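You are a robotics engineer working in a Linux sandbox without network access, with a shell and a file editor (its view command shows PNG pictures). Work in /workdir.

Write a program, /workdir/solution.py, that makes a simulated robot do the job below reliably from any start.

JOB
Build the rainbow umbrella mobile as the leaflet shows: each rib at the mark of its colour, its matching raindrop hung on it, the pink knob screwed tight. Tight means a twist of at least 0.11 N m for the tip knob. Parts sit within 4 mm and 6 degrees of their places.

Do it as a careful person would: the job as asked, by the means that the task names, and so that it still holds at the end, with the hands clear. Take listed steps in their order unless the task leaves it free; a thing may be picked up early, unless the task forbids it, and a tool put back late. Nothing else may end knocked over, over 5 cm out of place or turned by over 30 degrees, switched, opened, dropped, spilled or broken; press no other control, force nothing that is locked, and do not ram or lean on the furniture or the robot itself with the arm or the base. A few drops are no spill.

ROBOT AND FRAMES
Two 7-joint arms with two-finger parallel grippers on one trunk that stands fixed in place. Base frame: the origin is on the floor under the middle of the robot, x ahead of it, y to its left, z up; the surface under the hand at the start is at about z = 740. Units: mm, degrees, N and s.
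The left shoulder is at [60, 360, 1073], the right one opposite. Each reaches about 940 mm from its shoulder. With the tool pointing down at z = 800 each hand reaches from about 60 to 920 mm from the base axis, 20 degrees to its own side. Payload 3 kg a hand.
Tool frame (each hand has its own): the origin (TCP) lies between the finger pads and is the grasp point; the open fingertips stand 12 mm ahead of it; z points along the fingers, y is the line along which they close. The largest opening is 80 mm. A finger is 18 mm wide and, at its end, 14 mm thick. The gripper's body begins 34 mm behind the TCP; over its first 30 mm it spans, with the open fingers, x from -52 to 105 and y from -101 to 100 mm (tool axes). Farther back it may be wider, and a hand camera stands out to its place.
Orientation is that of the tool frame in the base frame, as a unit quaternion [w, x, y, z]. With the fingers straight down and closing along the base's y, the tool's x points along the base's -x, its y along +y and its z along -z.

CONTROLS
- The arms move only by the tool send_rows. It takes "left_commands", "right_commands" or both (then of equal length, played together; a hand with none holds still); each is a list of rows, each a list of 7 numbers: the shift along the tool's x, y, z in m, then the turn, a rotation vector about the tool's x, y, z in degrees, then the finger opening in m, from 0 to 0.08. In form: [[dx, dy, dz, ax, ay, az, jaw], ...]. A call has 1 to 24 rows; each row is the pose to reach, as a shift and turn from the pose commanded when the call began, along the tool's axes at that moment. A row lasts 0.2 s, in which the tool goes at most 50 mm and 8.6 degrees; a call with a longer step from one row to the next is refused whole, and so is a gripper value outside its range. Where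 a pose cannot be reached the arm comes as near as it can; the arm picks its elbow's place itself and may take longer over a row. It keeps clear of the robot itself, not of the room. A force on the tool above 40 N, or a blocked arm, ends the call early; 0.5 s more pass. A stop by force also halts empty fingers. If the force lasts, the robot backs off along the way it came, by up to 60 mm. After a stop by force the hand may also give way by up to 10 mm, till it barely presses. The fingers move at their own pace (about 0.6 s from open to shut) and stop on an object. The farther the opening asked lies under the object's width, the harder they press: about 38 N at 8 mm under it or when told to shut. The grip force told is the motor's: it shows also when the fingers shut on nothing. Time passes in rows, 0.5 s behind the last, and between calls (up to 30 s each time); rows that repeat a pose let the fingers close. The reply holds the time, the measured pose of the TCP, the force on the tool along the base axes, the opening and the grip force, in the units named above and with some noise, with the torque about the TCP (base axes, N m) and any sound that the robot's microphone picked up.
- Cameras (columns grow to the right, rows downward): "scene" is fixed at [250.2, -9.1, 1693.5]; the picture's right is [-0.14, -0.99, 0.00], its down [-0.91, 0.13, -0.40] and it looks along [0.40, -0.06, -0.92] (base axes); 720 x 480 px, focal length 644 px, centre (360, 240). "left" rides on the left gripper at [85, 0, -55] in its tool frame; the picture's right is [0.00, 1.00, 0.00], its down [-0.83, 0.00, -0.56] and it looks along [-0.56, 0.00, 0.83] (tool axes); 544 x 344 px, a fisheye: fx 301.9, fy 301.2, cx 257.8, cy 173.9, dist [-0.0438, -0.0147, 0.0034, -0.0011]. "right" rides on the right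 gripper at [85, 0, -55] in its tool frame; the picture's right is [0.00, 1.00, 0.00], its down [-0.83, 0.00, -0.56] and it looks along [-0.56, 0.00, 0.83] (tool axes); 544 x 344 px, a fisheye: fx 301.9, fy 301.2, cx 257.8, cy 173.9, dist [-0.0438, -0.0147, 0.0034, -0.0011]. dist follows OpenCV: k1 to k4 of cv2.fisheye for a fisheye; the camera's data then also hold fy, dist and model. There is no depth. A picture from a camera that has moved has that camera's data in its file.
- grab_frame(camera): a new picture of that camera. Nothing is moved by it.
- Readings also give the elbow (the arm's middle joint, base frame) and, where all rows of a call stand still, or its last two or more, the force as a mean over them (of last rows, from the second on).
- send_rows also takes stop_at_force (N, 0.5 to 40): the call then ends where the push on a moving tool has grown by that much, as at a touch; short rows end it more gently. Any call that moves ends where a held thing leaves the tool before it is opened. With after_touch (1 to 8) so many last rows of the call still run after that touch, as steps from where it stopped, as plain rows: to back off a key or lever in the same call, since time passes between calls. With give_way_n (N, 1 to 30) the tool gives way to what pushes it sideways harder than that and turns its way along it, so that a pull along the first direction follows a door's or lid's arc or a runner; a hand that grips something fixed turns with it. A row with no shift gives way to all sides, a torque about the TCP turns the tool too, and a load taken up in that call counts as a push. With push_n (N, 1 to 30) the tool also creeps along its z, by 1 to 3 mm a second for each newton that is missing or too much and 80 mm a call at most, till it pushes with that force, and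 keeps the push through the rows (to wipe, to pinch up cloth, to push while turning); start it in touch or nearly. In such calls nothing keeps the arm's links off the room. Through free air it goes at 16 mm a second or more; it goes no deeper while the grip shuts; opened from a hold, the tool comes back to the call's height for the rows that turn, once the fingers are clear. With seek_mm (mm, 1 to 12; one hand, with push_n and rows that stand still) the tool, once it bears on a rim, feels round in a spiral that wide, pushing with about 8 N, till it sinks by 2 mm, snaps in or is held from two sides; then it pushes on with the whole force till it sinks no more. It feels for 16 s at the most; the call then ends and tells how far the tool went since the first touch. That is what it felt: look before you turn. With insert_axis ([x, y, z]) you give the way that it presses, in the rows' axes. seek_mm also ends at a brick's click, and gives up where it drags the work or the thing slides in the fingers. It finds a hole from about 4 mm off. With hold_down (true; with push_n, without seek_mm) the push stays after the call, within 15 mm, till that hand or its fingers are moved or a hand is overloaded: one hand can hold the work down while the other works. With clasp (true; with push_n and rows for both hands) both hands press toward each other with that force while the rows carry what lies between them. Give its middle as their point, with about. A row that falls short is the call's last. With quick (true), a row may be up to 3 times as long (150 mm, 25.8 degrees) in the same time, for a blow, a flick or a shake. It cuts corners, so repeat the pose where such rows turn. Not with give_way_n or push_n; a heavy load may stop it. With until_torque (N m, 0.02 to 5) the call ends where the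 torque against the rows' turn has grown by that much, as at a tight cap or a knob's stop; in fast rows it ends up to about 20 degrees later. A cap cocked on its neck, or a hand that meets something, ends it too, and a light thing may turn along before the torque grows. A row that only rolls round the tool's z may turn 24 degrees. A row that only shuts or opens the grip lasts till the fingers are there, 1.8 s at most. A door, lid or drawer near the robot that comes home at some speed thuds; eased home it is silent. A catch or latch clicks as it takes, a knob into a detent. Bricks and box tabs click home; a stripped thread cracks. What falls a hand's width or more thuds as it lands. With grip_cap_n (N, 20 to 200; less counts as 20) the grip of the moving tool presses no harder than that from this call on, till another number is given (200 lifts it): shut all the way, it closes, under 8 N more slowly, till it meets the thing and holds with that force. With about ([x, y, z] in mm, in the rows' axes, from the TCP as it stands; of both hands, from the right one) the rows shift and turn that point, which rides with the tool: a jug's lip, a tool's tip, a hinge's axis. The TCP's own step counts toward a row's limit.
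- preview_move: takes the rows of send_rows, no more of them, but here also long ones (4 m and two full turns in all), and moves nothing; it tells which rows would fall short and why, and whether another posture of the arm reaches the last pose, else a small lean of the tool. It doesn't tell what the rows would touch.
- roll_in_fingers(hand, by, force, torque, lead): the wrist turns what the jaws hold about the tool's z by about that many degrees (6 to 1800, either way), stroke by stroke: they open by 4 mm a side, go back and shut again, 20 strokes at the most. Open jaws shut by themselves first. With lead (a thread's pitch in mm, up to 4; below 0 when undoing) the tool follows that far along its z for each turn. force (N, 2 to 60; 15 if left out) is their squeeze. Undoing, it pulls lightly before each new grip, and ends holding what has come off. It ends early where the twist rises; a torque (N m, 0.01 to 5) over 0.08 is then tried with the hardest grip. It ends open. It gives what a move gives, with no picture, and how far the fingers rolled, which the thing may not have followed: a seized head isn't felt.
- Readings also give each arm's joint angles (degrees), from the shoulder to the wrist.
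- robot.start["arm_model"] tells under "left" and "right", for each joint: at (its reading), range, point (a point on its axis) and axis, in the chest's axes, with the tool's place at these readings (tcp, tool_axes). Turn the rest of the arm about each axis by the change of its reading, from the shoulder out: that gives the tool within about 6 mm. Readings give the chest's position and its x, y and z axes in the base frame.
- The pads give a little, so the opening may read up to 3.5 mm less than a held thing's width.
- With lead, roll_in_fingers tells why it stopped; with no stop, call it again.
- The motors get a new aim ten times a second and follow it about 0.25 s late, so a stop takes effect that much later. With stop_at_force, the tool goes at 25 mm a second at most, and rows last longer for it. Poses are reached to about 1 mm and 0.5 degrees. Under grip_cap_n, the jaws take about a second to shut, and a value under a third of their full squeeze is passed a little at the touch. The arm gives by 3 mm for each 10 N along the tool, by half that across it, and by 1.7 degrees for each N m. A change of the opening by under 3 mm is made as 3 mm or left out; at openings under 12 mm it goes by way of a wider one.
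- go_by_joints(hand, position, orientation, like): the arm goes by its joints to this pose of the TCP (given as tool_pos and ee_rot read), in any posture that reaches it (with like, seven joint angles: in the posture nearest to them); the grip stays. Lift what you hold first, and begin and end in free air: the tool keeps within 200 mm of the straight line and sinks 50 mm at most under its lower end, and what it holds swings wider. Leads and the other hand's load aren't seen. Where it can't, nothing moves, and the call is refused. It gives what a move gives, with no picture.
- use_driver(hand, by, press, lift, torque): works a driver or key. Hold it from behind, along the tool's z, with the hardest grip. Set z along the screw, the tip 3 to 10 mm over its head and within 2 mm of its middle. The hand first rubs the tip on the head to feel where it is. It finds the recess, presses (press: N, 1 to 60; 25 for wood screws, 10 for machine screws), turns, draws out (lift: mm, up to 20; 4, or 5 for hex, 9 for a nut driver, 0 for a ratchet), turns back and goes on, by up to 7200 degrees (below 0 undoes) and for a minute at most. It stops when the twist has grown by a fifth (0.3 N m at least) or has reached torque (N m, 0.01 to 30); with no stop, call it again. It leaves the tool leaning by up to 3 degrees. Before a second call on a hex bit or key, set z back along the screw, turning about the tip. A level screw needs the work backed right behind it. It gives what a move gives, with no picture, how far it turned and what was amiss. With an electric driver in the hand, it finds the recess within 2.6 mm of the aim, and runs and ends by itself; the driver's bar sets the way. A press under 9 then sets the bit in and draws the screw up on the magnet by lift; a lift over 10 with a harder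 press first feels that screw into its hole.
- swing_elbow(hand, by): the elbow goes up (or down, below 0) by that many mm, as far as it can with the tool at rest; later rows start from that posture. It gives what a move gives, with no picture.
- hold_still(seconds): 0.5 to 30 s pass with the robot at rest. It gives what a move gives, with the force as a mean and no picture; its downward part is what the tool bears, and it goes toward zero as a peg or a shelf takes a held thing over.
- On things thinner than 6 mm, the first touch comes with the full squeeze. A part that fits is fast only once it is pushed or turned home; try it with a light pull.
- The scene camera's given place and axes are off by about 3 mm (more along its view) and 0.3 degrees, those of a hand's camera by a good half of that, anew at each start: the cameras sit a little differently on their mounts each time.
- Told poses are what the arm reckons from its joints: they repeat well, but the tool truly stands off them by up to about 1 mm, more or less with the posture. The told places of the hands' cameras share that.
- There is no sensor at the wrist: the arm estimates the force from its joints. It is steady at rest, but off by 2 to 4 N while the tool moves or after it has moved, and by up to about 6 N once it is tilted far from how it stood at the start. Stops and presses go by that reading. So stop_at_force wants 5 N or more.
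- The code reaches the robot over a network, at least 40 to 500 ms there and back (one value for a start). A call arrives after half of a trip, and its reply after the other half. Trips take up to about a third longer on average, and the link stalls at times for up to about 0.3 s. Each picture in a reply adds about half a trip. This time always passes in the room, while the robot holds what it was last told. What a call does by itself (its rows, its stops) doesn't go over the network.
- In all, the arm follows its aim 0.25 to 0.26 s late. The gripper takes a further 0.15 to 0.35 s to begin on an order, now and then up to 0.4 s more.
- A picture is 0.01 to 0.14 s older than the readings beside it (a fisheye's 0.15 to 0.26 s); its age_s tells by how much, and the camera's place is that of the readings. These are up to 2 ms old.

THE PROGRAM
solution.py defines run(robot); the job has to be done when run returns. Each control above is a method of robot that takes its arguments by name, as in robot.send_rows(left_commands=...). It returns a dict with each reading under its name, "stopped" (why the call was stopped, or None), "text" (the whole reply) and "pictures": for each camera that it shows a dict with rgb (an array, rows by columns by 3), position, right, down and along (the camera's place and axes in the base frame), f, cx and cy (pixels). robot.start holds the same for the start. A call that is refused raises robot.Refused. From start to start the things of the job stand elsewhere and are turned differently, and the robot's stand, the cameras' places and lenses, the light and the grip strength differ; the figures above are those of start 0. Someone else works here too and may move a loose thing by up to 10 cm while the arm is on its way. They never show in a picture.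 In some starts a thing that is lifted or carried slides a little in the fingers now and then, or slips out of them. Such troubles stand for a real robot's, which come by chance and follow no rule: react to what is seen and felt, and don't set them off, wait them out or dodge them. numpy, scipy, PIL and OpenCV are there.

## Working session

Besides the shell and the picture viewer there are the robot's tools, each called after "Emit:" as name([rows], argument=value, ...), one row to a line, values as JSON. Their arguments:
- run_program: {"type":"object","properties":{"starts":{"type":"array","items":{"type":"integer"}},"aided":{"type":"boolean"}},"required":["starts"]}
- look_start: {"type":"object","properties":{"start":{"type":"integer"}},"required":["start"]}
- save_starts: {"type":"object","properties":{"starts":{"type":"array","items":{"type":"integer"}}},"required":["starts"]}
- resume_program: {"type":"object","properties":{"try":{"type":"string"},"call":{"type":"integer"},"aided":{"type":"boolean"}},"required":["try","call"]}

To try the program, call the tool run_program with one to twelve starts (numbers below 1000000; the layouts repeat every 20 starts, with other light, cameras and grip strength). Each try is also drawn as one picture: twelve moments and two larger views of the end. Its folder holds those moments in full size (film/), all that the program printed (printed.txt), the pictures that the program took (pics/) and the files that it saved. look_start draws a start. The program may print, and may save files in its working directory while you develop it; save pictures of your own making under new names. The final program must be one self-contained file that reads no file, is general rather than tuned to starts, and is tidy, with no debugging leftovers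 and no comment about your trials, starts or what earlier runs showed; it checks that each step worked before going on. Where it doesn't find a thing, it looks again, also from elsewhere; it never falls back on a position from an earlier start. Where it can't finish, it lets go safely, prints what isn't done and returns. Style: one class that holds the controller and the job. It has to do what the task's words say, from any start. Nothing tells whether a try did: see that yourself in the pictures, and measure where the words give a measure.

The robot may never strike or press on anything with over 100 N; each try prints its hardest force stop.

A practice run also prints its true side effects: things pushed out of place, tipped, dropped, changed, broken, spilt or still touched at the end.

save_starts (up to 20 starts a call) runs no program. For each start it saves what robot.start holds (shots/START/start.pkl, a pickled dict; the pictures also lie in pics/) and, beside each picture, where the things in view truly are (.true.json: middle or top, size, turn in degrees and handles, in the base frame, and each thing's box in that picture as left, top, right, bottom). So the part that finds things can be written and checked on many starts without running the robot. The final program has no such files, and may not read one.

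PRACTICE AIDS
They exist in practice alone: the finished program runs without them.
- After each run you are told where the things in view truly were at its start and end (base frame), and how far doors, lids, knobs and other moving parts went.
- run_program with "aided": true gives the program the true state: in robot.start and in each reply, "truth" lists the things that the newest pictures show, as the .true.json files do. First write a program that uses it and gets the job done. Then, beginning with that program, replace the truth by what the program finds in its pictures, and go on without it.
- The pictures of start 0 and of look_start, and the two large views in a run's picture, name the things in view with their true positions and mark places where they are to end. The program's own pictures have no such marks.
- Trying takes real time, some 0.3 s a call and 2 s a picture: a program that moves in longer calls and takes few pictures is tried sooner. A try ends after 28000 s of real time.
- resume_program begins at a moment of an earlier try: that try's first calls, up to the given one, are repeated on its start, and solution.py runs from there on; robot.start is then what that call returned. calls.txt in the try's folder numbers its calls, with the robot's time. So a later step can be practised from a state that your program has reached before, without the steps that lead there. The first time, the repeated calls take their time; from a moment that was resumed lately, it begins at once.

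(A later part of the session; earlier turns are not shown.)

```bash
cd /workdir && sed -n 1,420p src/3_job.py
```

```text
# ------------------------------------------------------------------ the job

HANDS = ("left", "right")
OTHER = {"left": "right", "right": "left"}
SIDE = {"left": 1.0, "right": -1.0}
SHOULDER = {"left": np.array([60.0, 360.0]), "right": np.array([60.0, -360.0])}
SHOULDER_HEIGHT = 1073.0
REACH = 722.0               # from a shoulder to its wrist
CLEAR_HEIGHT = 945.0        # above all that stands on the table
ELBOW_ROOM = 178.0          # round the stand's axis, for a hand beside the ribs
TIGHT = 0.11
NOTCH = shift(80.6, 0.0, -2.2)      # a hanging raindrop's hole, in its rib's frame
DROP_LEAN = 15.0
SAG = 1.5                   # of a rib in its slot
TRIES = 3


class Trouble(Exception):
    """A step did not work."""


def kind_of(name):
    return name.split()[-1]


def slot_pose(stand, colour):
    return stand @ turn(z=colour * SECTOR) @ shift(x=SLOT_RADIUS)


def upright(pose, height):
    return shift(*spot(pose)[:2], height) @ turn(z=bearing(pose[:3, 0]))


def apart(a, b):
    """The level distance between two poses."""
    return norm(spot(a)[:2] - spot(b)[:2])


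class MobileBuilder:
    def __init__(self, robot):
        self.robot = robot
        self.readings = dict(robot.start)
        self.opening = {hand: 80.0 for hand in HANDS}
        self.mount = {hand: np.eye(4) for hand in HANDS}    # corrections of the cameras' places
        self.white = {}
        self.things = {}
        self.held = {}              # hand: the name of what it holds, and the tool in that thing's frame
        self.mounted = ["stand"]    # the stand and all that is on it
        self.area = None            # the cells of the table round the racks
        self.site = None            # where the mobile is built
        self.taken_from = {}

    # -------------------------------------------------------------- moving

    def tool(self, hand):
        w, x, y, z = self.readings[hand + "_ee_rot"]
        pose = shift(*self.readings[hand + "_tool_pos"])
        pose[:3, :3] = Rotation.from_quat([x, y, z, w]).as_matrix()
        return pose

    def width(self, hand):
        return self.readings[hand + "_grip_width"]

    def pose(self, name):
        return self.things[name]["pose"]

    def set_pose(self, name, pose):
        motion = pose @ inv(self.pose(name))
        for key in self.mounted if name == "stand" else [name]:
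            self.things[key]["pose"] = motion @ self.pose(key)

    def call(self, control, **arguments):
        reply = getattr(self.robot, control)(**arguments)
        self.readings.update(reply)
        for hand, (name, grip) in self.held.items():
            self.set_pose(name, self.tool(hand) @ inv(grip))
        return reply

    def wrist(self, hand, pose):
        """The middle of the wrist's range at this place, as a turn about the vertical."""
        return bearing(spot(pose)[:2] - SHOULDER[hand]) - 57.0 * SIDE[hand]

    def yaw(self, hand, pose):
        return wrap(bearing(pose[:3, 1]) - 90.0, self.wrist(hand, pose))

    def strain(self, hand, pose):
        """Below 1 where the arm reaches a pose, and the smaller the more easily."""
        x, y, z = carry(inv(pose @ shift(z=-210.0)), [*SHOULDER[hand], SHOULDER_HEIGHT])
        return max(np.hypot(np.hypot(x, y) - 88.0, z) / REACH,
                   abs(self.yaw(hand, pose) - self.wrist(hand, pose)) / 165.0)

    def send(self, hand, poses, start=None, **options):
        """Plays poses as rows; tells whether they all ran."""
        start = self.tool(hand) if start is None else start
        rows = [[*(step[:3] / 1000), *step[3:], self.opening[hand] / 1000]
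                for step in (untwist(inv(start) @ pose) for pose in poses)]
        reply = self.call("send_rows", **{hand + "_commands": np.array(rows).tolist()}, **options)
        miss = untwist(inv(poses[-1]) @ self.tool(hand))
        return not reply["stopped"] and norm(miss[:3]) < 12.0 and norm(miss[3:]) < 4.0

    def leg(self, hand, start, goal, speed):
        """The poses of a straight move that eases in and out."""
        swing = self.yaw(hand, goal) - self.yaw(hand, start)
        tilt = untwist(inv(start) @ turn(z=-swing) @ goal)[3:]
        way = spot(goal) - spot(start)
        count = int(max(norm(way) / (0.2 * speed), (abs(swing) + norm(tilt)) / 8.2) + 2.0)
        pace = np.minimum(np.minimum(np.arange(1, count + 1), np.arange(count, 0, -1)) / 2.0, 1.0)
        return [shift(*(spot(start) + part * way)) @ turn(z=part * swing) @ shift(*-spot(start))
                @ start @ turn(*(part * tilt)) for part in np.cumsum(pace) / pace.sum()]

    def move(self, hand, *goals, speed=220.0, **options):
        """Goes through the goals on straight ways; tells whether the hand got there."""
        poses = [self.tool(hand)]
        for goal in goals:
            poses += self.leg(hand, poses[-1], goal, speed)
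        poses.append(poses[-1])
        for chunk in np.array_split(np.arange(1, len(poses)), int(np.ceil((len(poses) - 1) / 21))):
            if not self.send(hand, [poses[k] for k in chunk], poses[chunk[0] - 1], **options):
                return False
        return True

    def go(self, hand, *goals, **options):
        if not self.move(hand, *goals, **options):
            raise Trouble(f"the {hand} hand did not get where it should")

    def slide(self, hand, place, **options):
        """Shifts the held part to a place without turning it; tells whether it got there."""
        way = spot(place) - spot(self.pose(self.held[hand][0]))
        return self.move(hand, shift(*way) @ self.tool(hand), **options)

    def settle(self, hand, pose):
        """Brings the held part to a pose in free air and makes up for what the arm falls short."""
        self.go(hand, self.tool_for(hand, pose), speed=50.0)
        for _ in range(2):
            if norm(spot(pose) - spot(self.pose(self.held[hand][0]))) > 0.6:
                self.slide(hand, pose)

    def rise(self, hand, height):
        self.go(hand, self.tool(hand) @ shift(z=-height), speed=70.0)

    def over(self, hand, pose):
        """The pose lifted till the hand and its load clear all that is on the table."""
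        load = 70.0 if hand in self.held and kind_of(self.held[hand][0]) in ("rib", "raindrop") else 15.0
        return shift(z=max(CLEAR_HEIGHT + load - pose[2, 3], 0.0)) @ pose

    def raise_elbow(self, hand):
        """Keeps the elbow over the arm, away from the room to either side."""
        way = unit(spot(self.tool(hand))[:2] - SHOULDER[hand])
        if abs((self.readings[hand + "_elbow"][:2] - SHOULDER[hand]) @ [-way[1], way[0]]) > 60.0:
            self.call("swing_elbow", hand=hand, by=150.0)

    def travel(self, hand, goal):
        """Up, across and down."""
        for pose in (self.tool(hand), goal):
            corner = self.over(hand, pose)
            if norm(untwist(inv(self.tool(hand)) @ corner)) > 3.0:
                self.go(hand, corner)
            self.raise_elbow(hand)
        if corner[2, 3] > goal[2, 3]:
            self.go(hand, goal)

    def park(self, hand):
        rest = shift(340.0, 340.0 * SIDE[hand], 1130.0) @ DOWN
        if apart(self.tool(hand), rest) > 30.0:
            self.travel(hand, rest)

    def set_fingers(self, hand, opening):
        self.opening[hand] = opening
        self.send(hand, [self.tool(hand)] * 2)

    def hold(self, hand, name):
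        """Notes that the hand holds a thing, which the fingers have centred between them."""
        pose = inv(self.tool(hand)) @ self.pose(name)
        normal = pose[:3, 1] if kind_of(name) in ("rib", "raindrop") else unit(np.cross(pose[:3, 2], (1, 0, 0)))
        pose[:3, :3] = turn(*np.degrees(np.cross(normal, (0, np.sign(normal[1]), 0))))[:3, :3] @ pose[:3, :3]
        pose[1, 3] = 0.0
        self.held[hand] = name, inv(pose)
        self.set_pose(name, self.tool(hand) @ pose)

    def holder(self, name):
        return next((hand for hand, (key, _) in self.held.items() if key == name), None)

    def release(self, hand, opening):
        self.held.pop(hand, None)
        self.set_fingers(hand, opening)

    def tool_for(self, hand, pose):
        """Where the tool has to be for the part that it holds to be at `pose`."""
        return pose @ self.held[hand][1]

    def room(self, pose, opening, skip):
        """The least gap between the hand, as it comes along its z, and the things round it."""
        points = carry(inv(pose), np.vstack([carry(item["pose"], item["shape"]["skin"])
                                             for name, item in self.things.items() if name not in skip]))
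        gaps = [np.maximum(low - [0, 0, 1000] - points, points - high)
                for _, low, high, _ in hand_shape(opening)["solids"]]
        return min((norm(np.maximum(gap, 0), axis=1) + np.minimum(gap.max(1), 0)).min() for gap in gaps)

    def overreach(self, pose):
        """How far the hand goes behind the racks, where the leaflet leans back, or far to their right."""
        x, y, z = carry(pose, [(0, 101, -36), (0, -101, -36), (106, 0, -38), (-53, 0, -42)]).T
        behind = x - self.pose("rib rack")[0, 3] - 0.65 * (z - TABLE) - 125.0
        beside = self.pose("raindrop rack")[1, 3] - 240.0 - y
        return max(behind.max(), beside.max(), 0.0)

    # -------------------------------------------------------------- seeing

    def look(self, hand):
        picture = self.call("grab_frame", camera=hand)["pictures"][hand]
        u, _, v = np.linalg.svd(np.array([picture["right"], picture["down"], picture["along"]]).T)
        told = shift(*picture["position"])
        told[:3, :3] = u @ v
        tool = told @ inv(CAMERA)
        if hand not in self.white:
            self.white[hand] = white_balance(picture["rgb"])
        return {"rgb": (picture["rgb"] / self.white[hand]).astype(np.float32),
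                "pose": tool @ self.mount[hand] @ CAMERA, "tool": tool, "hand": hand,
                "opening": self.width(hand), "focal": np.array([picture["f"], picture["fy"]]),
                "centre": np.array([picture["cx"], picture["cy"]]) - 0.5, "dist": list(picture["dist"]),
                "hands": [thing(hand_shape(self.width(h)), self.tool(h)) for h in HANDS]}

    def calibrate(self, hand, views):
        """Finds how the camera sits on the hand from the finger pads in its pictures."""
        own = [{**view, "pose": CAMERA, "hands": []} for view in views]
        motion, share, _ = fit(own, [thing(pads_shape(views[0]["opening"]), np.eye(4), DARK)],
                               [2, 2, 2, 0.2, 0.2, 0.2], reaches=(12, 8, 4, 2, 2), frame=shift(*spot(CAMERA)))
        if share < 0.5:
            raise Trouble(f"the {hand} camera does not show its fingers")
        self.mount[hand] = inv(motion)
        for view in views:
            view["pose"] = view["tool"] @ self.mount[hand] @ CAMERA

    def match(self, views, names, slack, guess=None, **options):
        """Fits known things as one body; gives the first one's pose, the share and the points found."""
        guess = self.pose(names[0]) if guess is None else guess
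        step = guess @ inv(self.pose(names[0]))
        items = [{**self.things[name], "pose": step @ self.pose(name)} for name in names]
        others = [item for name, item in self.things.items() if name not in names]
        motion, share, found = fit(views, items, slack, others, **options)
        return motion @ guess, share, found

    def locate(self, views, name, slack, least=0.6, **options):
        """Corrects the pose of a thing that is about where it is thought to be; tells whether it is."""
        pose, share, _ = self.match(views, self.mounted if name == "stand" else [name], slack, **options)
        if share > least:
            self.set_pose(name, pose)
        return share > least

    def find_rack(self, views, kind):
        best = 0.0, None, None
        for guess in rack_guesses(views, SHAPES[kind + " rack"]):
            parts = [thing(SHAPES[kind], guess @ place) for place in RACK_PLACES[kind]]
            votes = np.array([face_tones(views, part, [p for p in parts if p is not part]) for part in parts])
            for part, tone in zip(parts, linear_sum_assignment(-votes)[1]):
                part["tone"] = tone
            motion, share, _ = fit(views, parts, [6, 6, 1, 0.1, 0.1, 3], reaches=(8, 6, 4, 3, 2), frame=guess)
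            if share > best[0]:
                best = share, motion @ guess, [{**part, "pose": motion @ part["pose"]} for part in parts]
        share, rack, parts = best
        if share > 0.4:
            self.things[kind + " rack"] = thing(SHAPES[kind + " rack"], rack)
            self.things.update({f"{COLOURS[part['tone']]} {kind}": part for part in parts})
        return share > 0.4

    def find(self, views, name, least=0.55):
        """Searches the whole table for the stand, the ring or the knob; tells whether it is there."""
        self.things.setdefault(name, thing(SHAPES[name], np.eye(4), {"ring": DARK, "knob": PINK}.get(name)))
        if name == "stand":
            ribs = [self.things[key]["tone"] for key in self.mounted if kind_of(key) == "rib"]
            names, guesses = self.mounted, stand_guesses(views, self.area, ribs)
        else:
            names, guesses = [name], {"ring": ring_guesses, "knob": knob_guesses}[name](views, self.area)
        slack = [8, 8, 0.3, 0.1, 0.1, 6 if name == "stand" else 0.1]
        matches = [self.match(views, names, slack, guess, reaches=(14, 9, 6, 4, 2.5, 2)) for guess in guesses]
        pose, share, found = max(matches, key=lambda match: match[2] * (match[1] > least))
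        if share > least and found > 30:
            self.set_pose(name, upright(pose, guesses[0][2, 3]))
        return share > least and found > 30

    def see_stand(self, view):
        """Makes sure of the stand's pose, last by its hub alone, as the ribs have play."""
        self.set_pose("stand", upright(self.pose("stand"), HUB_TOP))
        if not (self.locate([view], "stand", [3, 3, 0.3, 0.1, 0.1, 2], 0.5, reaches=(9, 6, 4, 2.5, 2))
                or self.find([view], "stand", 0.35)):
            raise Trouble("the stand is not to be seen")
        pose, share, found = self.match([view], ["stand"], [1, 1, 0.3, 0.1, 0.1, 1], reaches=(3, 2, 2))
        if share > 0.6 and found > 20:
            self.set_pose("stand", pose)

    def see_rib(self, views, name):
        """Finds how a mounted rib sits in its slot."""
        guess = slot_pose(self.pose("stand"), self.things[name]["tone"]) @ turn(y=SAG)
        if not self.locate(views, name, [1, 1, 1, 2, 3, 2], 0.55, guess=guess, reaches=(12, 8, 5, 3, 2, 2)):
            raise Trouble(f"the {name} is not to be seen in its slot")

    def survey(self):
        views = []
        for hand, y in (("left", 110.0), ("right", -230.0)):
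            own = []
            for x, tilt in ((540.0, 0.0), (620.0, 28.0)):
                self.travel(hand, shift(x, y, 1060.0) @ turn(y=tilt) @ DOWN)
                own.append(self.look(hand))
            self.calibrate(hand, own)
            views += own
            self.park(hand)
        for kind in ("rib", "raindrop"):
            if not self.find_rack(views, kind):
                raise Trouble(f"the {kind}s were not found")
        x, left, right = self.pose("rib rack")[0, 3], self.pose("rib rack")[1, 3], self.pose("raindrop rack")[1, 3]
        self.area = ((GRID > (x - 200.0, right - 290.0)) & (GRID < (x + 280.0, left + 150.0))).all(2)
        for name in ("stand", "ring", "knob"):
            if not self.find(views, name):
                raise Trouble(f"the {name} was not found")
        y = (left + right) / 2 - 2.0
        reached = [SHOULDER[hand][0] + np.sqrt(farthest ** 2 - (y - SHOULDER[hand][1]) ** 2)
                   for hand, farthest in (("left", 726.0), ("right", 595.0))]
        self.site = shift(min(x - 50.0, *reached), y, HUB_TOP)

    # -------------------------------------------------------------- picking up and setting down

    def grips(self, name):
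        """The ways to take a thing, as tool poses in its frame, and its width between the fingers."""
        kind, down = kind_of(name), turn(x=180)
        if kind == "rib":
            return [shift(17, 0, 49 + 0.6 * abs(angle)) @ turn(x=angle) @ down for angle in (0, -5, 5)], 4.0
        if kind == "raindrop":
            return [shift(z=35) @ turn(z=angle) @ down for angle in (0, 180)], 4.0
        if kind != "stand":
            height, width = {"ring": (14.5, 36.0), "knob": (16.0, 25.0)}[kind]
        elif "knob" in self.mounted:
            height, width = KNOB_SEAT + 16.0, 25.0
        elif len(self.mounted) > 1:
            height, width = (KNOB_SEAT if "ring" in self.mounted else RING_SEAT) + 14.0, 5.0
        else:
            height, width = 48.0, 14.0
        return [shift(z=height) @ turn(z=angle) @ down for angle in range(0, 360, 15)], width

    def best_grip(self, name, hands, goal=None):
        """The hand and the grip with the most room, also at `goal`."""
        grips, width = self.grips(name)
        skip = self.mounted if name == "stand" else [name]
        places, options = [self.pose(name)] + ([] if goal is None else [goal]), []
        for rank, grip in enumerate(grips):
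            poses = [place @ grip for place in places]
            room = min(self.room(pose, width + 14.0, skip) for pose in poses)
            for hand in hands:
                strain = max(self.strain(hand, pose) for pose in poses)
                swing = abs(self.yaw(hand, poses[0]) - self.yaw(hand, self.tool(hand)))
                if strain < 1.0 and room > 1.5:
                    merit = min(room, 10.0) - min(self.overreach(poses[0]), 20.0) \
                        - 0.05 * self.overreach(poses[0]) - 1.5 * lean(poses[0])
                    options.append((merit - strain - 0.002 * swing, rank, hand))
        if not options:
            raise Trouble(f"there is no way to take the {name}")
        _, rank, hand = max(options)
        return hand, grips[rank]

    def see_before_grip(self, view, name):
        """Finds a thing from close by; tells whether it is where it was thought to be."""
        before, kind = self.pose(name), kind_of(name)
        if kind == "stand":
            self.see_stand(view)
        elif kind in ("ring", "knob"):
            if not (self.locate([view], name, [3, 3, 0.3, 0.1, 0.1, 0.1]) or self.find([view], name)):
                raise Trouble(f"the {name} is not to be seen")
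        else:
            row = [name] + [key for key in self.things
                            if kind_of(key) == kind and key not in [name, *self.mounted]]
            pose, share, _ = self.match([view], row, [2, 2, 1, 0.1, 0.1, 0.5])
            if not self.locate([view], name, [0.5, 0.5, 0.3, 1, 1, 1], guess=pose if share > 0.5 else None,
                               reaches=(3, 2, 2)):
                raise Trouble(f"the {name} is not to be seen")
        return apart(before, self.pose(name)) < 8.0

    def pick(self, name, hands=HANDS, goal=None):
        """Grips a thing; gives the hand that holds it."""
        if self.holder(name):
            return self.holder(name)
        width = self.grips(name)[1]
        for _ in range(3):
            hand, grip = self.best_grip(name, hands, goal)
            self.park(OTHER[hand])
            self.opening[hand] = width + 14.0
            self.travel(hand, shift(z=50.0) @ self.pose(name) @ grip)
            if self.see_before_grip(self.look(hand), name):
                break
        else:
            raise Trouble(f"the {name} does not stay put")
        self.go(hand, self.pose(name) @ grip, speed=25.0, stop_at_force=8.0)
        self.set_fingers(hand, 0.0)
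        if abs(self.width(hand) - width) > 2.5:
            raise Trouble(f"the {name} is not between the fingers")
        self.taken_from[name] = self.tool(hand)
        self.hold(hand, name)
        return hand

    def set_down(self, hand, tool):
        """Puts a round part on the table, with the tool at about this pose."""
        name = self.held[hand][0]
        self.travel(hand, shift(z=15.0) @ tool)
        self.check_width(hand)
        self.move(hand, shift(z=-1.0) @ tool, speed=15.0, stop_at_force=7.0)
        self.release(hand, self.width(hand) + 14.0)
        self.set_pose(name, upright(self.pose(name), TABLE))

    def free_place(self, name):
        """A place for a round part beyond the raindrops' rack, away from the other one."""
        other = self.pose("ring" if name == "knob" else "knob")
        places = [shift(x, -125.0, -RACK_HEIGHT) @ upright(self.pose("raindrop rack"), TABLE + RACK_HEIGHT)
                  for x in (-60.0, 60.0)]
        return max(places, key=lambda place: min(apart(place, other), 100.0))

    def move_stand(self, goal):
        """Carries the stand just above the table."""
        hand = self.pick("stand", [hand for hand in HANDS if hand not in self.held], goal)
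        self.go(hand, shift(z=7.0) @ self.tool(hand), speed=25.0)
        self.move(hand, self.tool_for(hand, shift(z=7.0) @ goal), speed=25.0, stop_at_force=10.0)
        self.go(hand, shift(z=-7.5) @ self.tool(hand), speed=15.0)
```

```bash
cd /workdir && sed -n 421,900p src/3_job.py; cat dev/hook.py dev/mk.sh dev/rp.py dev/ed.py
```

```text
        self.release(hand, self.width(hand) + 24.0)
        self.rise(hand, 60.0)
        self.see_stand(self.look(hand))

    def stand_error(self):
        """The turn that the stand lacks for the left wrist to reach all slots; None if it stands well."""
        stand = self.pose("stand")
        error = (self.wrist("left", self.site) - bearing(stand[:3, 0])) % SECTOR - SECTOR / 2
        error *= len(self.mounted) < 8
        return None if apart(stand, self.site) < 18.0 and abs(error) < 9.0 else error

    def set_stand(self):
        for _ in range(3):
            if self.stand_error() is None:
                return
            self.move_stand(self.site @ turn(z=bearing(self.pose("stand")[:3, 0]) + self.stand_error()))
        raise Trouble("the stand does not get to its place")

    def clear_site(self, name):
        """Sets the ring or the knob aside where it would end under the ribs or in the stand's way."""
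        start = spot(self.pose("stand"))
        way = [shift(*(start + part * (spot(self.site) - start))) for part in np.linspace(0, 1, 9)]
        if self.holder(name) or apart(self.pose(name), self.site) < ELBOW_ROOM \
                or min(apart(self.pose(name), pose) for pose in way) < 92.0:
            hand = self.pick(name, ["right"])
            self.set_down(hand, shift(*spot(self.free_place(name))[:2], self.taken_from[name][2, 3])
                          @ turn(z=90.0) @ DOWN)

    # -------------------------------------------------------------- what is in the hand

    def check_width(self, hand):
        if self.width(hand) < 1.5:
            raise Trouble(f"the {self.held[hand][0]} has slipped out")

    def check_grip(self, hand, view):
        """Tells whether the held part sits in the fingers as it did."""
        self.check_width(hand)
        name, tool = self.held[hand][0], self.tool(hand)
        if name in ("ring", "knob"):
            pose, share, _ = self.match([view], [name], [4, 0.5, 0.2, 0.3, 6, 0.1], frame=tool,
                                        reaches=(12, 8, 4, 2, 2))
            step = untwist(inv(tool) @ pose @ self.held[hand][1])
            return share > 0.4 and abs(step[0]) < 3.0 and abs(step[4]) < 4.0
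        step = far_end_shift(view, self.things[name])
        if step is None or norm(step) > 1.3:
            return False
        self.set_pose(name, shift(*step) @ self.pose(name))
        self.hold(hand, name)
        return True

    def gauge(self, hand):
        """Shows a flat part that has slid in the fingers to the other hand's camera."""
        name, other, side = self.held[hand][0], OTHER[hand], SIDE[hand]
        station = shift(self.site[0, 3], self.site[1, 3] + 120.0 * side, 1020.0)
        self.travel(hand, station @ DOWN)
        self.travel(other, station @ shift(-15.0, -165.0 * side, 75.0) @ turn(z=90.0 * side) @ turn(y=-34) @ DOWN)
        view, tool = self.look(other), self.tool(hand)
        self.park(other)
        matches = [self.match([view], [name], [8, 0.8, 8, 0.3, 15, 0.3], tool @ turn(y=angle) @ inv(self.held[hand][1]),
                              frame=tool, reaches=(12, 8, 5, 3, 2)) for angle in range(-40, 41, 10)]
        pose, share, _ = max(matches, key=lambda match: match[2])
        if share < 0.55:
            raise Trouble(f"the {name} is not to be made out in the fingers")
        self.set_pose(name, pose)
        self.hold(hand, name)
        step = far_end_shift(self.look(hand), self.things[name])
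        if step is not None:
            self.set_pose(name, shift(*step) @ self.pose(name))
            self.hold(hand, name)

    def bring(self, hand, way, rib=None):
        """Brings the held part down along the poses `way()`, which move with the stand or a rib."""
        name = self.held[hand][0]
        for _ in range(3):
            self.travel(hand, self.over(hand, self.tool_for(hand, way()[0])))
            high = self.look(hand)
            self.see_stand(high)
            if self.stand_error() is not None:
                raise Trouble("the stand has been moved")
            if self.check_grip(hand, high):
                if rib:
                    self.see_rib([high], rib)
                self.go(hand, *(self.tool_for(hand, pose) for pose in way()))
                low = self.look(hand)
                if rib:
                    self.see_rib([high, low], rib)
                else:
                    self.see_stand(low)
                if self.check_grip(hand, low):
                    return
            if name in ("ring", "knob"):
                self.set_down(hand, self.taken_from[name])
                break
            self.gauge(hand)
        raise Trouble(f"the {name} slid in the fingers")

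    def insert(self, hand, seat, depth):
        """Lowers the held part `depth` into its seat; on the rim it feels for the way in."""
        name, enough = self.held[hand][0], seat[2, 3] + depth / 2
        self.settle(hand, shift(z=depth + 5.0) @ seat)
        self.slide(hand, shift(z=-2.0) @ seat, speed=6.0, stop_at_force=7.0)
        if self.pose(name)[2, 3] > enough:
            self.send(hand, [self.tool(hand)] * 4, push_n=10.0, seek_mm=4.0,
                      insert_axis=(-self.tool(hand)[2, :3]).tolist())
        self.check_width(hand)
        if self.pose(name)[2, 3] > enough:
            raise Trouble(f"the {name} did not go in")

    # -------------------------------------------------------------- the leaflet's steps

    def on_axis(self, hand, height):
        """The pose for a held round part over the hub, with the camera looking between two ribs."""
        stand = self.pose("stand")
        gap = (self.wrist(hand, stand) + 180.0 - bearing(stand[:3, 0])) // SECTOR + 0.5
        pose = upright(stand, stand[2, 3] + height)
        return pose @ turn(z=gap * SECTOR - bearing(self.held[hand][1][:3, 0]))

    def mount_rib(self, name):
        def slot():
            return slot_pose(self.pose("stand"), self.things[name]["tone"])

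        self.set_stand()
        hand = self.pick(name, ["left"])
        self.rise(hand, 25.0)
        self.bring(hand, lambda: [slot() @ shift(12.0, 7.0, 40.0)])
        self.insert(hand, slot(), TAB_DEPTH)
        self.release(hand, 16.0)
        self.rise(hand, 45.0)
        view = self.look(hand)
        self.see_stand(view)
        self.see_rib([view], name)
        self.mounted.append(name)

    def put_ring(self, name):
        self.set_stand()
        hand = self.pick(name)
        self.bring(hand, lambda: [self.on_axis(hand, STUD_TOP + 25.0)])
        seat = self.on_axis(hand, RING_SEAT)
        self.insert(hand, seat, STUD_TOP - RING_SEAT)
        self.release(hand, 50.0)
        self.rise(hand, 50.0)
        view = self.look(hand)
        self.see_stand(view)
        if not self.locate([view], name, [1, 1, 1, 2, 2, 0.1], 0.3, guess=seat):
            raise Trouble("the ring does not lie on the ribs")
        self.mounted.append(name)

    def start_knob(self, name):
        self.set_stand()
        hand = self.pick(name)
        self.bring(hand, lambda: [self.on_axis(hand, STUD_TOP + 25.0)])
        self.insert(hand, self.on_axis(hand, STUD_TOP - 3.0), 3.0)
        del self.held[hand]
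        self.call("roll_in_fingers", hand=hand, by=360, force=15.0, lead=1.2)
        self.opening[hand] = 42.0
        self.rise(hand, 45.0)
        view = self.look(hand)
        self.see_stand(view)
        if not self.locate([view], name, [1, 1, 3, 1, 1, 0.1], 0.4, reaches=(10, 6, 4, 2, 2),
                           guess=self.pose("stand") @ shift(z=STUD_TOP - 4.0)):
            raise Trouble("the knob is not on the stud")
        self.mounted.append(name)

    def tighten_knob(self, name):
        """Turns the knob home and on till the whole stand turns along, which takes well over TIGHT."""
        hand = min(HANDS, key=lambda hand: apart(self.tool(hand), self.site))
        self.opening[hand] = 42.0
        for _ in range(8):
            before = self.pose("stand")
            grip = shift(*spot(before)[:2], HUB_TOP + KNOB_SEAT + 18.0) \
                @ turn(z=self.wrist(hand, before) + 25.0) @ DOWN
            self.go(hand, shift(z=45.0) @ grip)
            self.go(hand, grip, speed=25.0, stop_at_force=8.0)
            home = self.call("roll_in_fingers", hand=hand, by=720, force=15.0, torque=2 * TIGHT, lead=1.2)["stopped"]
            if home:
                self.go(hand, shift(*(spot(self.tool(hand)) - spot(grip))[:2], -1.5) @ grip)
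                self.set_fingers(hand, 0.0)
                self.move(hand, *(self.tool(hand) @ turn(z=angle) for angle in range(10, 51, 10)))
                self.set_fingers(hand, 42.0)
            self.rise(hand, 45.0)
            view = self.look(hand)
            self.see_stand(view)
            self.locate([view], name, [0.5, 0.5, 3, 0.3, 0.3, 0.1], 0.4, reaches=(10, 6, 4, 2, 2))
            turned = -untwist(inv(before) @ self.pose("stand"))[5]
            if home and turned > 15.0 and self.pose(name)[2, 3] < HUB_TOP + KNOB_SEAT + 3.0:
                return
        raise Trouble("the knob does not get tight")

    def hang_raindrop(self, name):
        rib = name.replace("raindrop", "rib")

        def hook(out, up, tilt=DROP_LEAN):
            poses = [self.pose(rib) @ NOTCH @ shift(out, 0.0, up) @ turn(y=tilt) @ turn(z=side)
                     for side in (-90, 90)]
            return min(poses, key=lambda pose: abs(self.yaw(hand, self.tool_for(hand, pose))
                                                   - self.wrist(hand, self.pose("stand"))))

        self.set_stand()
        hand = self.pick(name, ["right"])
        self.rise(hand, 25.0)
        self.bring(hand, lambda: [hook(32.0, 12.0, 0.0), hook(24.0, 6.2)], rib)
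        self.settle(hand, hook(19.0, 6.2))
        self.slide(hand, hook(0.0, 6.2), speed=8.0, stop_at_force=6.0)
        self.locate([self.look(hand)], rib, [4, 0.5, 0.3, 0.2, 0.2, 0.5], reaches=(20, 10, 5, 3, 2))
        if abs((inv(self.pose(rib) @ NOTCH) @ self.pose(name))[0, 3]) > 2.0:
            self.go(hand, shift(*self.pose(rib)[:3, 0] * 28.0) @ self.tool(hand), speed=12.0)
            raise Trouble(f"the {name} did not go over its hook")
        self.go(hand, self.tool_for(hand, hook(0.0, 0.5)), speed=10.0)
        hanging = hook(0.0, 0.0)
        self.release(hand, 12.0)
        self.opening[hand] = 22.0
        self.rise(hand, 40.0)
        if not self.locate([self.look(hand)], name, [2, 2, 2, 5, 5, 5],
                           guess=upright(hanging, hanging[2, 3])):
            raise Trouble(f"the {name} does not hang on its rib")
        self.mounted.append(name)

    def recover(self):
        """Gets the hands clear after a step that did not work."""
        for hand in HANDS:
            if hand in self.held and (self.width(hand) < 1.5 or self.held[hand][0] == "stand"):
                del self.held[hand]
            if self.tool(hand)[2, 3] < CLEAR_HEIGHT:
                if hand not in self.held:
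                    self.set_fingers(hand, min(self.width(hand) + 8.0, 80.0))
                self.move(hand, self.over(hand, self.tool(hand)), speed=60.0)

    def attempt(self, step, name):
        """Does a step, anew where it goes wrong; tells whether it worked."""
        for _ in range(TRIES):
            try:
                step(name)
                return True
            except (Trouble, self.robot.Refused) as trouble:
                print(f"{name}: {trouble}")
                self.recover()
        return False

    def run(self):
        self.survey()
        steps = [(self.clear_site, "knob"), (self.clear_site, "ring")]
        steps += [(self.mount_rib, colour + " rib") for colour in COLOURS]
        steps += [(self.put_ring, "ring"), (self.start_knob, "knob"), (self.tighten_knob, "knob")]
        steps += [(self.hang_raindrop, colour + " raindrop") for colour in COLOURS]
        for step, name in steps:
            if not self.attempt(step, name):
                return
        for hand in HANDS:
            self.park(hand)


def run(robot):
    MobileBuilder(robot).run()


# ================================================================== dev hook
import pickle as _pk, time as _tm, traceback as _tb, os as _os, sys as _sys
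np.set_printoptions(suppress=True, linewidth=220, precision=2)
_LOG = []; _REC = []; _FITS = []; _STATES = {}; _B = []
_init0 = MobileBuilder.__init__
def _init(self, robot): _init0(self, robot); _B.append(self)
MobileBuilder.__init__ = _init
def _snap(b):
    import copy
    d = {k: copy.deepcopy(v) for k, v in vars(b).items() if k not in ('robot', 'readings', 'things')}
    d['things'] = {n: dict(t, shape=_name(t), pose=t['pose'].copy()) for n, t in b.things.items()}
    return d
def restore(robot, run, call):
    'call: numbered as in that run\'s own log'
    b = MobileBuilder(robot); d = _pk.load(open(f'/workdir/runs/{run}/states.pkl', 'rb'))[call]
    vars(b).update(d)
    for t in b.things.values(): t['shape'] = SHAPES[t['shape']]
    rec = _pk.load(open(f'/workdir/runs/{run}/rec.pkl', 'rb'))
    for r in rec[:call + 1]: b.readings.update(r[2])
    b.readings.update(robot.start)
    return b
def log(*a): _LOG.append(' '.join(str(x) for x in a))
def brief(p): return np.round([*spot(p), *Rotation.from_matrix(p[:3,:3]).as_euler('ZYX',degrees=True)],1)
class Spy:
    def __init__(s, robot, replay=None):
        s.r = robot; s.replay = replay or []; s.start = s.replay[0][2] if s.replay else robot.start; s.n = 0; s.h = 'left'
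        _REC.append(('start', {}, s.start))
    def __getattr__(s, name):
        if name == 'Refused': return s.r.Refused
        def f(**kw):
            if _B: _STATES[s.n] = _snap(_B[-1])
            s.n += 1
            if s.n < len(s.replay):
                rep = s.replay[s.n][2]
                assert s.replay[s.n][0] == name, ('replay differs', s.n, name, s.replay[s.n][0])
            else:
                try: rep = getattr(s.r, name)(**kw)
                except Exception as e:
                    log(f'#{s.n}', name, 'REFUSED', e); raise
            _REC.append((name, kw, rep))
            h = s.h = kw.get('hand') or ('left' if 'left_commands' in kw else 'right' if 'right_commands' in kw else s.h)
            o = {k: v for k, v in kw.items() if not k.endswith('_commands')}
            if name == 'grab_frame': log(f'#{s.n} picture', kw['camera'], *[l for l in rep['text'].split('\n') if l.startswith('heard')])
            elif h + '_tool_pos' in rep:
                log(f'#{s.n}', name[:4], h[0], len(kw.get(h + '_commands', [])), o or '', 'p', np.array(rep[h + '_tool_pos']), 'F', np.array(rep[h + '_ft_force']), 'M', rep[h + '_moment'][2], 'w', rep[h + '_grip_width'], 't', rep['clock'], 'STOP ' + str(rep['stopped'])[:90] if rep['stopped'] else '')
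                extra = [l for l in rep['text'].split('\n') if not l.startswith(('left', 'right', 'clock', 'chest', 'stopped', 'stops so far'))]
                if extra: log('     text:', ' | '.join(extra)[:400])
            return rep
        return f
_fit0 = fit
def _name(it):
    for k, v in SHAPES.items():
        if it['shape'] is v: return k
    return 'pads'
def fit(views, items, slack, others=(), **kw):
    r = _fit0(views, items, slack, others, **kw)
    fr = kw.get('frame'); fr = items[0]['pose'] if fr is None else fr
    log(f'   fit{len(_FITS)}', _name(items[0]), items[0]['tone'], f'x{len(items)} v{len(views)}', 'd', untwist(inv(fr) @ r[0] @ fr), 'share %.2f n %d' % r[1:3], 'at', brief(r[0] @ fr))
    _FITS.append(dict(views=list(views), items=[dict(i) for i in items], others=[dict(i) for i in others], slack=slack, kw=kw, out=r))
    return r
def _finish():
    open('log.txt', 'w').write('\n'.join(_LOG) + '\n')
    _pk.dump(_REC, open('rec.pkl', 'wb')); _pk.dump(_STATES, open('states.pkl', 'wb'))
    if _os.environ.get('KEEPFITS'): _pk.dump(_FITS, open('fits.pkl', 'wb'))
_run0 = globals().get('run')
RESUME = None
def run(robot):
    replay = None
    if RESUME: replay = _pk.load(open(f'/workdir/runs/{RESUME[0]}/rec.pkl', 'rb'))[:RESUME[1] + 1]
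    try: (globals().get('experiment') or _run0)(Spy(robot, replay))
    except Exception: log(_tb.format_exc()); print(_tb.format_exc()[-500:])
    finally: _finish()

_print0 = print
def print(*a): log('PRINT', *a); _print0(*a)
_att0 = MobileBuilder.attempt
def _att(self, step, *a): log('=====', step.__name__, *a); return _att0(self, step, *a)
MobileBuilder.attempt = _att
_fes0 = far_end_shift
def far_end_shift(view, item):
    r = _fes0(view, item); log('   far end', None if r is None else view['tool'][:3, :3].T @ r); return r
#!/bin/bash
# mk.sh [experiment files]: dev build
cd /workdir; cat src/*.py dev/hook.py "$@" > solution.py; python3 -c "import ast;ast.parse(open('solution.py').read())"
"""offline replay of a recorded run through the current solution.py: rp.load(run) -> namespace with _FITS"""
import sys,pickle; sys.path.insert(0,'dev')
from mont import *
def load(run,upto=None,src='solution.py'):
    G={}; exec(open(src).read(),G)
    rec=pickle.load(open(f'runs/{run}/rec.pkl','rb'))[:upto]
    class Dead:
        Refused=RuntimeError
        def __getattr__(s,n): raise EOFError
    try: (G.get('experiment') or G['_run0'])(G['Spy'](Dead(),rec))
    except Exception as e: print('replay ended:',repr(e)[:200])
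    G['rec']=rec
    return G
def overlay(G,v,items,others=(),s=3,pad=20,reach=2,size=None):
    im=up(np.clip(v['rgb'],0,255).astype(np.uint8),s); P=[]
    for it in items:
        pts,sl,off,w=G['match_edges'](v,it,reach,[*v['hands'],*others,*(m for m in items if m is not it)])
        if not len(pts): continue
        px=G['project'](v,pts); P.append(px)
        for p,o,k in zip(px,off,w):
            c=(0,255,0) if k>0 and abs(o)<1 else (255,255,0) if k>0 else (255,0,255)
            cv2.circle(im,tuple(int(round(a*16)) for a in (p+0.5)*s-0.5),16,c,-1,cv2.LINE_AA,4)
    if P:
        P=np.vstack(P); lo=np.maximum(P.min(0)-pad,0); hi=P.max(0)+pad
        im=im[int(lo[1]*s):int(hi[1]*s),int(lo[0]*s):int(hi[0]*s)]
    if size: im=im[:size[1],:size[0]]
    return im[::-1,::-1].copy()
def show(G,ids,cols=3,s=3,**kw):
    ims=[];lab=[]
    for i in ids:
        f=G['_FITS'][i]; items=[{**it,'pose':f['out'][0]@it['pose']} for it in f['items']]
        for v in f['views']:
            ims.append(overlay(G,v,items,f['others'],s,**kw)); lab.append(f"{i} {f['out'][1]:.2f}")
    mont(ims,cols,labels=lab)
def pics(run,ids=None,cols=3,s=1):
    rec=pickle.load(open(f'runs/{run}/rec.pkl','rb'))
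    P=[(i,r[2]['pictures'][r[1]['camera']]['rgb']) for i,r in enumerate(rec) if r[0]=='grab_frame' and (ids is None or i in ids)]
    mont([up(p[::-1,::-1].copy(),s) for i,p in P],cols,labels=[i for i,p in P])
if __name__=='__main__':
    a=sys.argv
    if a[1]=='pics': pics(a[2],None if a[3]=='all' else [int(x) for x in a[3].split(',')],int(a[4]),float(a[5]))
    if a[1]=='fits': show(load(a[2]),[int(x) for x in a[3].split(',')],int(a[4]),float(a[5]))
    if a[1]=='log': print('\n'.join(load(a[2])['_LOG']))
class Ed:
    def __init__(s,p): s.p=p; s.s=open(p).read()
    def rep(s,a,b,new):
        i=s.s.index(a); j=s.s.index(b,i) if b else len(s.s); s.s=s.s[:i]+new+s.s[j:]
    def sub(s,a,b):
        assert s.s.count(a)==1,(a,s.s.count(a)); s.s=s.s.replace(a,b)
    def save(s): open(s.p,'w').write(s.s)
```

```bash
cd /workdir && ls -d runs/015_*; for r in runs/015_*; do echo $r; cat $r/printed.txt | head -20; done
```

```text
runs/015_start200
runs/015_start201
runs/015_start204
runs/015_start207
runs/015_start209
runs/015_start211
runs/015_start212
runs/015_start216
runs/015_start200
purple raindrop: the purple raindrop did not go over its hook
runs/015_start201
orange rib: the orange rib slid in the fingers
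orange rib: the orange rib slid in the fingers
orange rib: the right hand did not get where it should
runs/015_start204
orange rib: the orange rib is not to be seen in its slot
runs/015_start207
runs/015_start209
knob: the knob did not go in
knob: the stand is not to be seen
knob: the stand is not to be seen
runs/015_start211
green rib: the green rib did not go in
teal rib: the left hand did not get where it should
teal rib: the teal rib is not to be seen
teal rib: the teal rib is not to be seen
runs/015_start212
red raindrop: the right hand did not get where it should
red raindrop: the red raindrop is not between the fingers
red raindrop: the red raindrop is not between the fingers
runs/015_start216
orange rib: the orange rib is not to be seen in its slot
ring: the ring slid in the fingers
ring: the ring is not to be seen
ring: the ring is not to be seen
```

```bash
cd /workdir && r=$(ls -d runs/015_*212*); awk '/===== hang_raindrop red/,/===== hang_raindrop orange/' $r/log.txt | cut -c1-260
```

```text
===== hang_raindrop red raindrop
#230 send r 8  p [ 649.1 -338.8  959.2] F [ 1.2 -1.9 -1.5] M 0.09 w 17.9 t 632.2 
#231 send r 5  p [ 649.5 -338.8  870.6] F [ 2.1 -1.3  0. ] M 0.2 w 17.9 t 634.1 
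#232 picture right
   fit130 raindrop 0 x7 v1 d [-0.46  0.48  0.99 -0.01 -0.06 -0.05] share 0.94 n 491 at [ 650.1 -338.1  786.4  -90.2   -0.    -0. ]
   fit131 raindrop 0 x1 v1 d [-0.06 -0.06  0.02 -0.05 -0.22  0.43] share 0.97 n 86 at [ 650.  -338.   786.4  -89.8   -0.3   -0.1]
#233 send r 12 {'stop_at_force': 8.0} p [ 650.1 -337.5  821.6] F [ 0.8 -0.8 -1. ] M 0.03 w 17.9 t 638.0 
#234 send r 2  p [ 650.1 -337.5  821.6] F [ 0.8 -0.8 -0.9] M 0.04 w 3.8 t 639.5 
#235 send r 4  p [ 650.3 -337.2  846.1] F [ 0.4 -0.7 -1.2] M -0.12 w 0.0 t 641.0 STOP stopped in row 4 (right hand): the held thing left the tool; the commanded pose is now the
PRINT red raindrop: the right hand did not get where it should
#236 send r 2  p [ 650.3 -337.2  846.1] F [ 0.5 -0.6 -1.1] M -0.12 w 8.0 t 642.6 
#237 send r 12  p [ 649.8 -337.3  959.8] F [ 0.8  0.1 -0.2] M -0.14 w 8.0 t 645.9 
#238 send r 4  p [ 650.8 -338.1  896.1] F [ 0.9 -0.3 -0.3] M -0.05 w 17.9 t 647.6 
#239 picture right
   fit132 raindrop 0 x7 v1 d [-0.51  0.09  0.51  0.05 -0.03 -0.34] share 0.89 n 524 at [ 650.4 -337.2  811.4  -89.7   -0.3    0.1]
   fit133 raindrop 0 x1 v1 d [ 0.01 -0.4  -0.    0.15 -0.04  0.02] share 0.73 n 69 at [ 650.  -337.2  811.4  -89.7   -0.3    0.2]
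#240 send r 12 {'stop_at_force': 8.0} p [ 650.2 -336.7  846.7] F [ 1.3 -0.6 -0.4] M 0.26 w 17.9 t 651.5 
#241 send r 2  p [ 650.2 -336.7  846.8] F [ 1.  -0.6 -1. ] M 0.19 w 0.0 t 653.1 
PRINT red raindrop: the red raindrop is not between the fingers
#242 send r 2  p [ 650.2 -336.7  846.8] F [ 1.  -0.6 -0.9] M 0.19 w 8.0 t 654.8 
#243 send r 12  p [ 649.9 -336.6  959.9] F [ 0.8 -1.3 -1.4] M 0.0 w 8.0 t 658.1 
#244 send r 4  p [ 649.8 -337.2  896.6] F [ 0.6 -1.  -0.5] M 0.09 w 17.9 t 659.7 
#245 picture right
   fit134 raindrop 0 x7 v1 d [-0.32  0.27  0.72  0.06 -0.03 -0.27] share 0.88 n 524 at [ 650.3 -336.9  812.2  -89.9   -0.4    0.3]
   fit135 raindrop 0 x1 v1 d [-0.03 -0.11  0.01 -0.45 -0.05 -0.37] share 0.73 n 70 at [ 650.1 -336.9  812.2  -90.3   -0.4   -0.2]
#246 send r 12 {'stop_at_force': 8.0} p [ 650.4 -336.3  846.7] F [ 2.4  0.5 -0.7] M -0.02 w 17.9 t 663.5 
#247 send r 2  p [ 650.3 -336.4  846.7] F [ 2.3  0.5 -0.8] M -0.01 w 0.0 t 665.2 
PRINT red raindrop: the red raindrop is not between the fingers
#248 send r 2  p [ 650.3 -336.3  846.7] F [ 2.4  0.5 -0.8] M -0.04 w 8.0 t 666.7 
#249 send r 12  p [ 649.8 -336.5  960. ] F [ 1.4 -0.2 -1.4] M 0.06 w 8.0 t 669.9 
```

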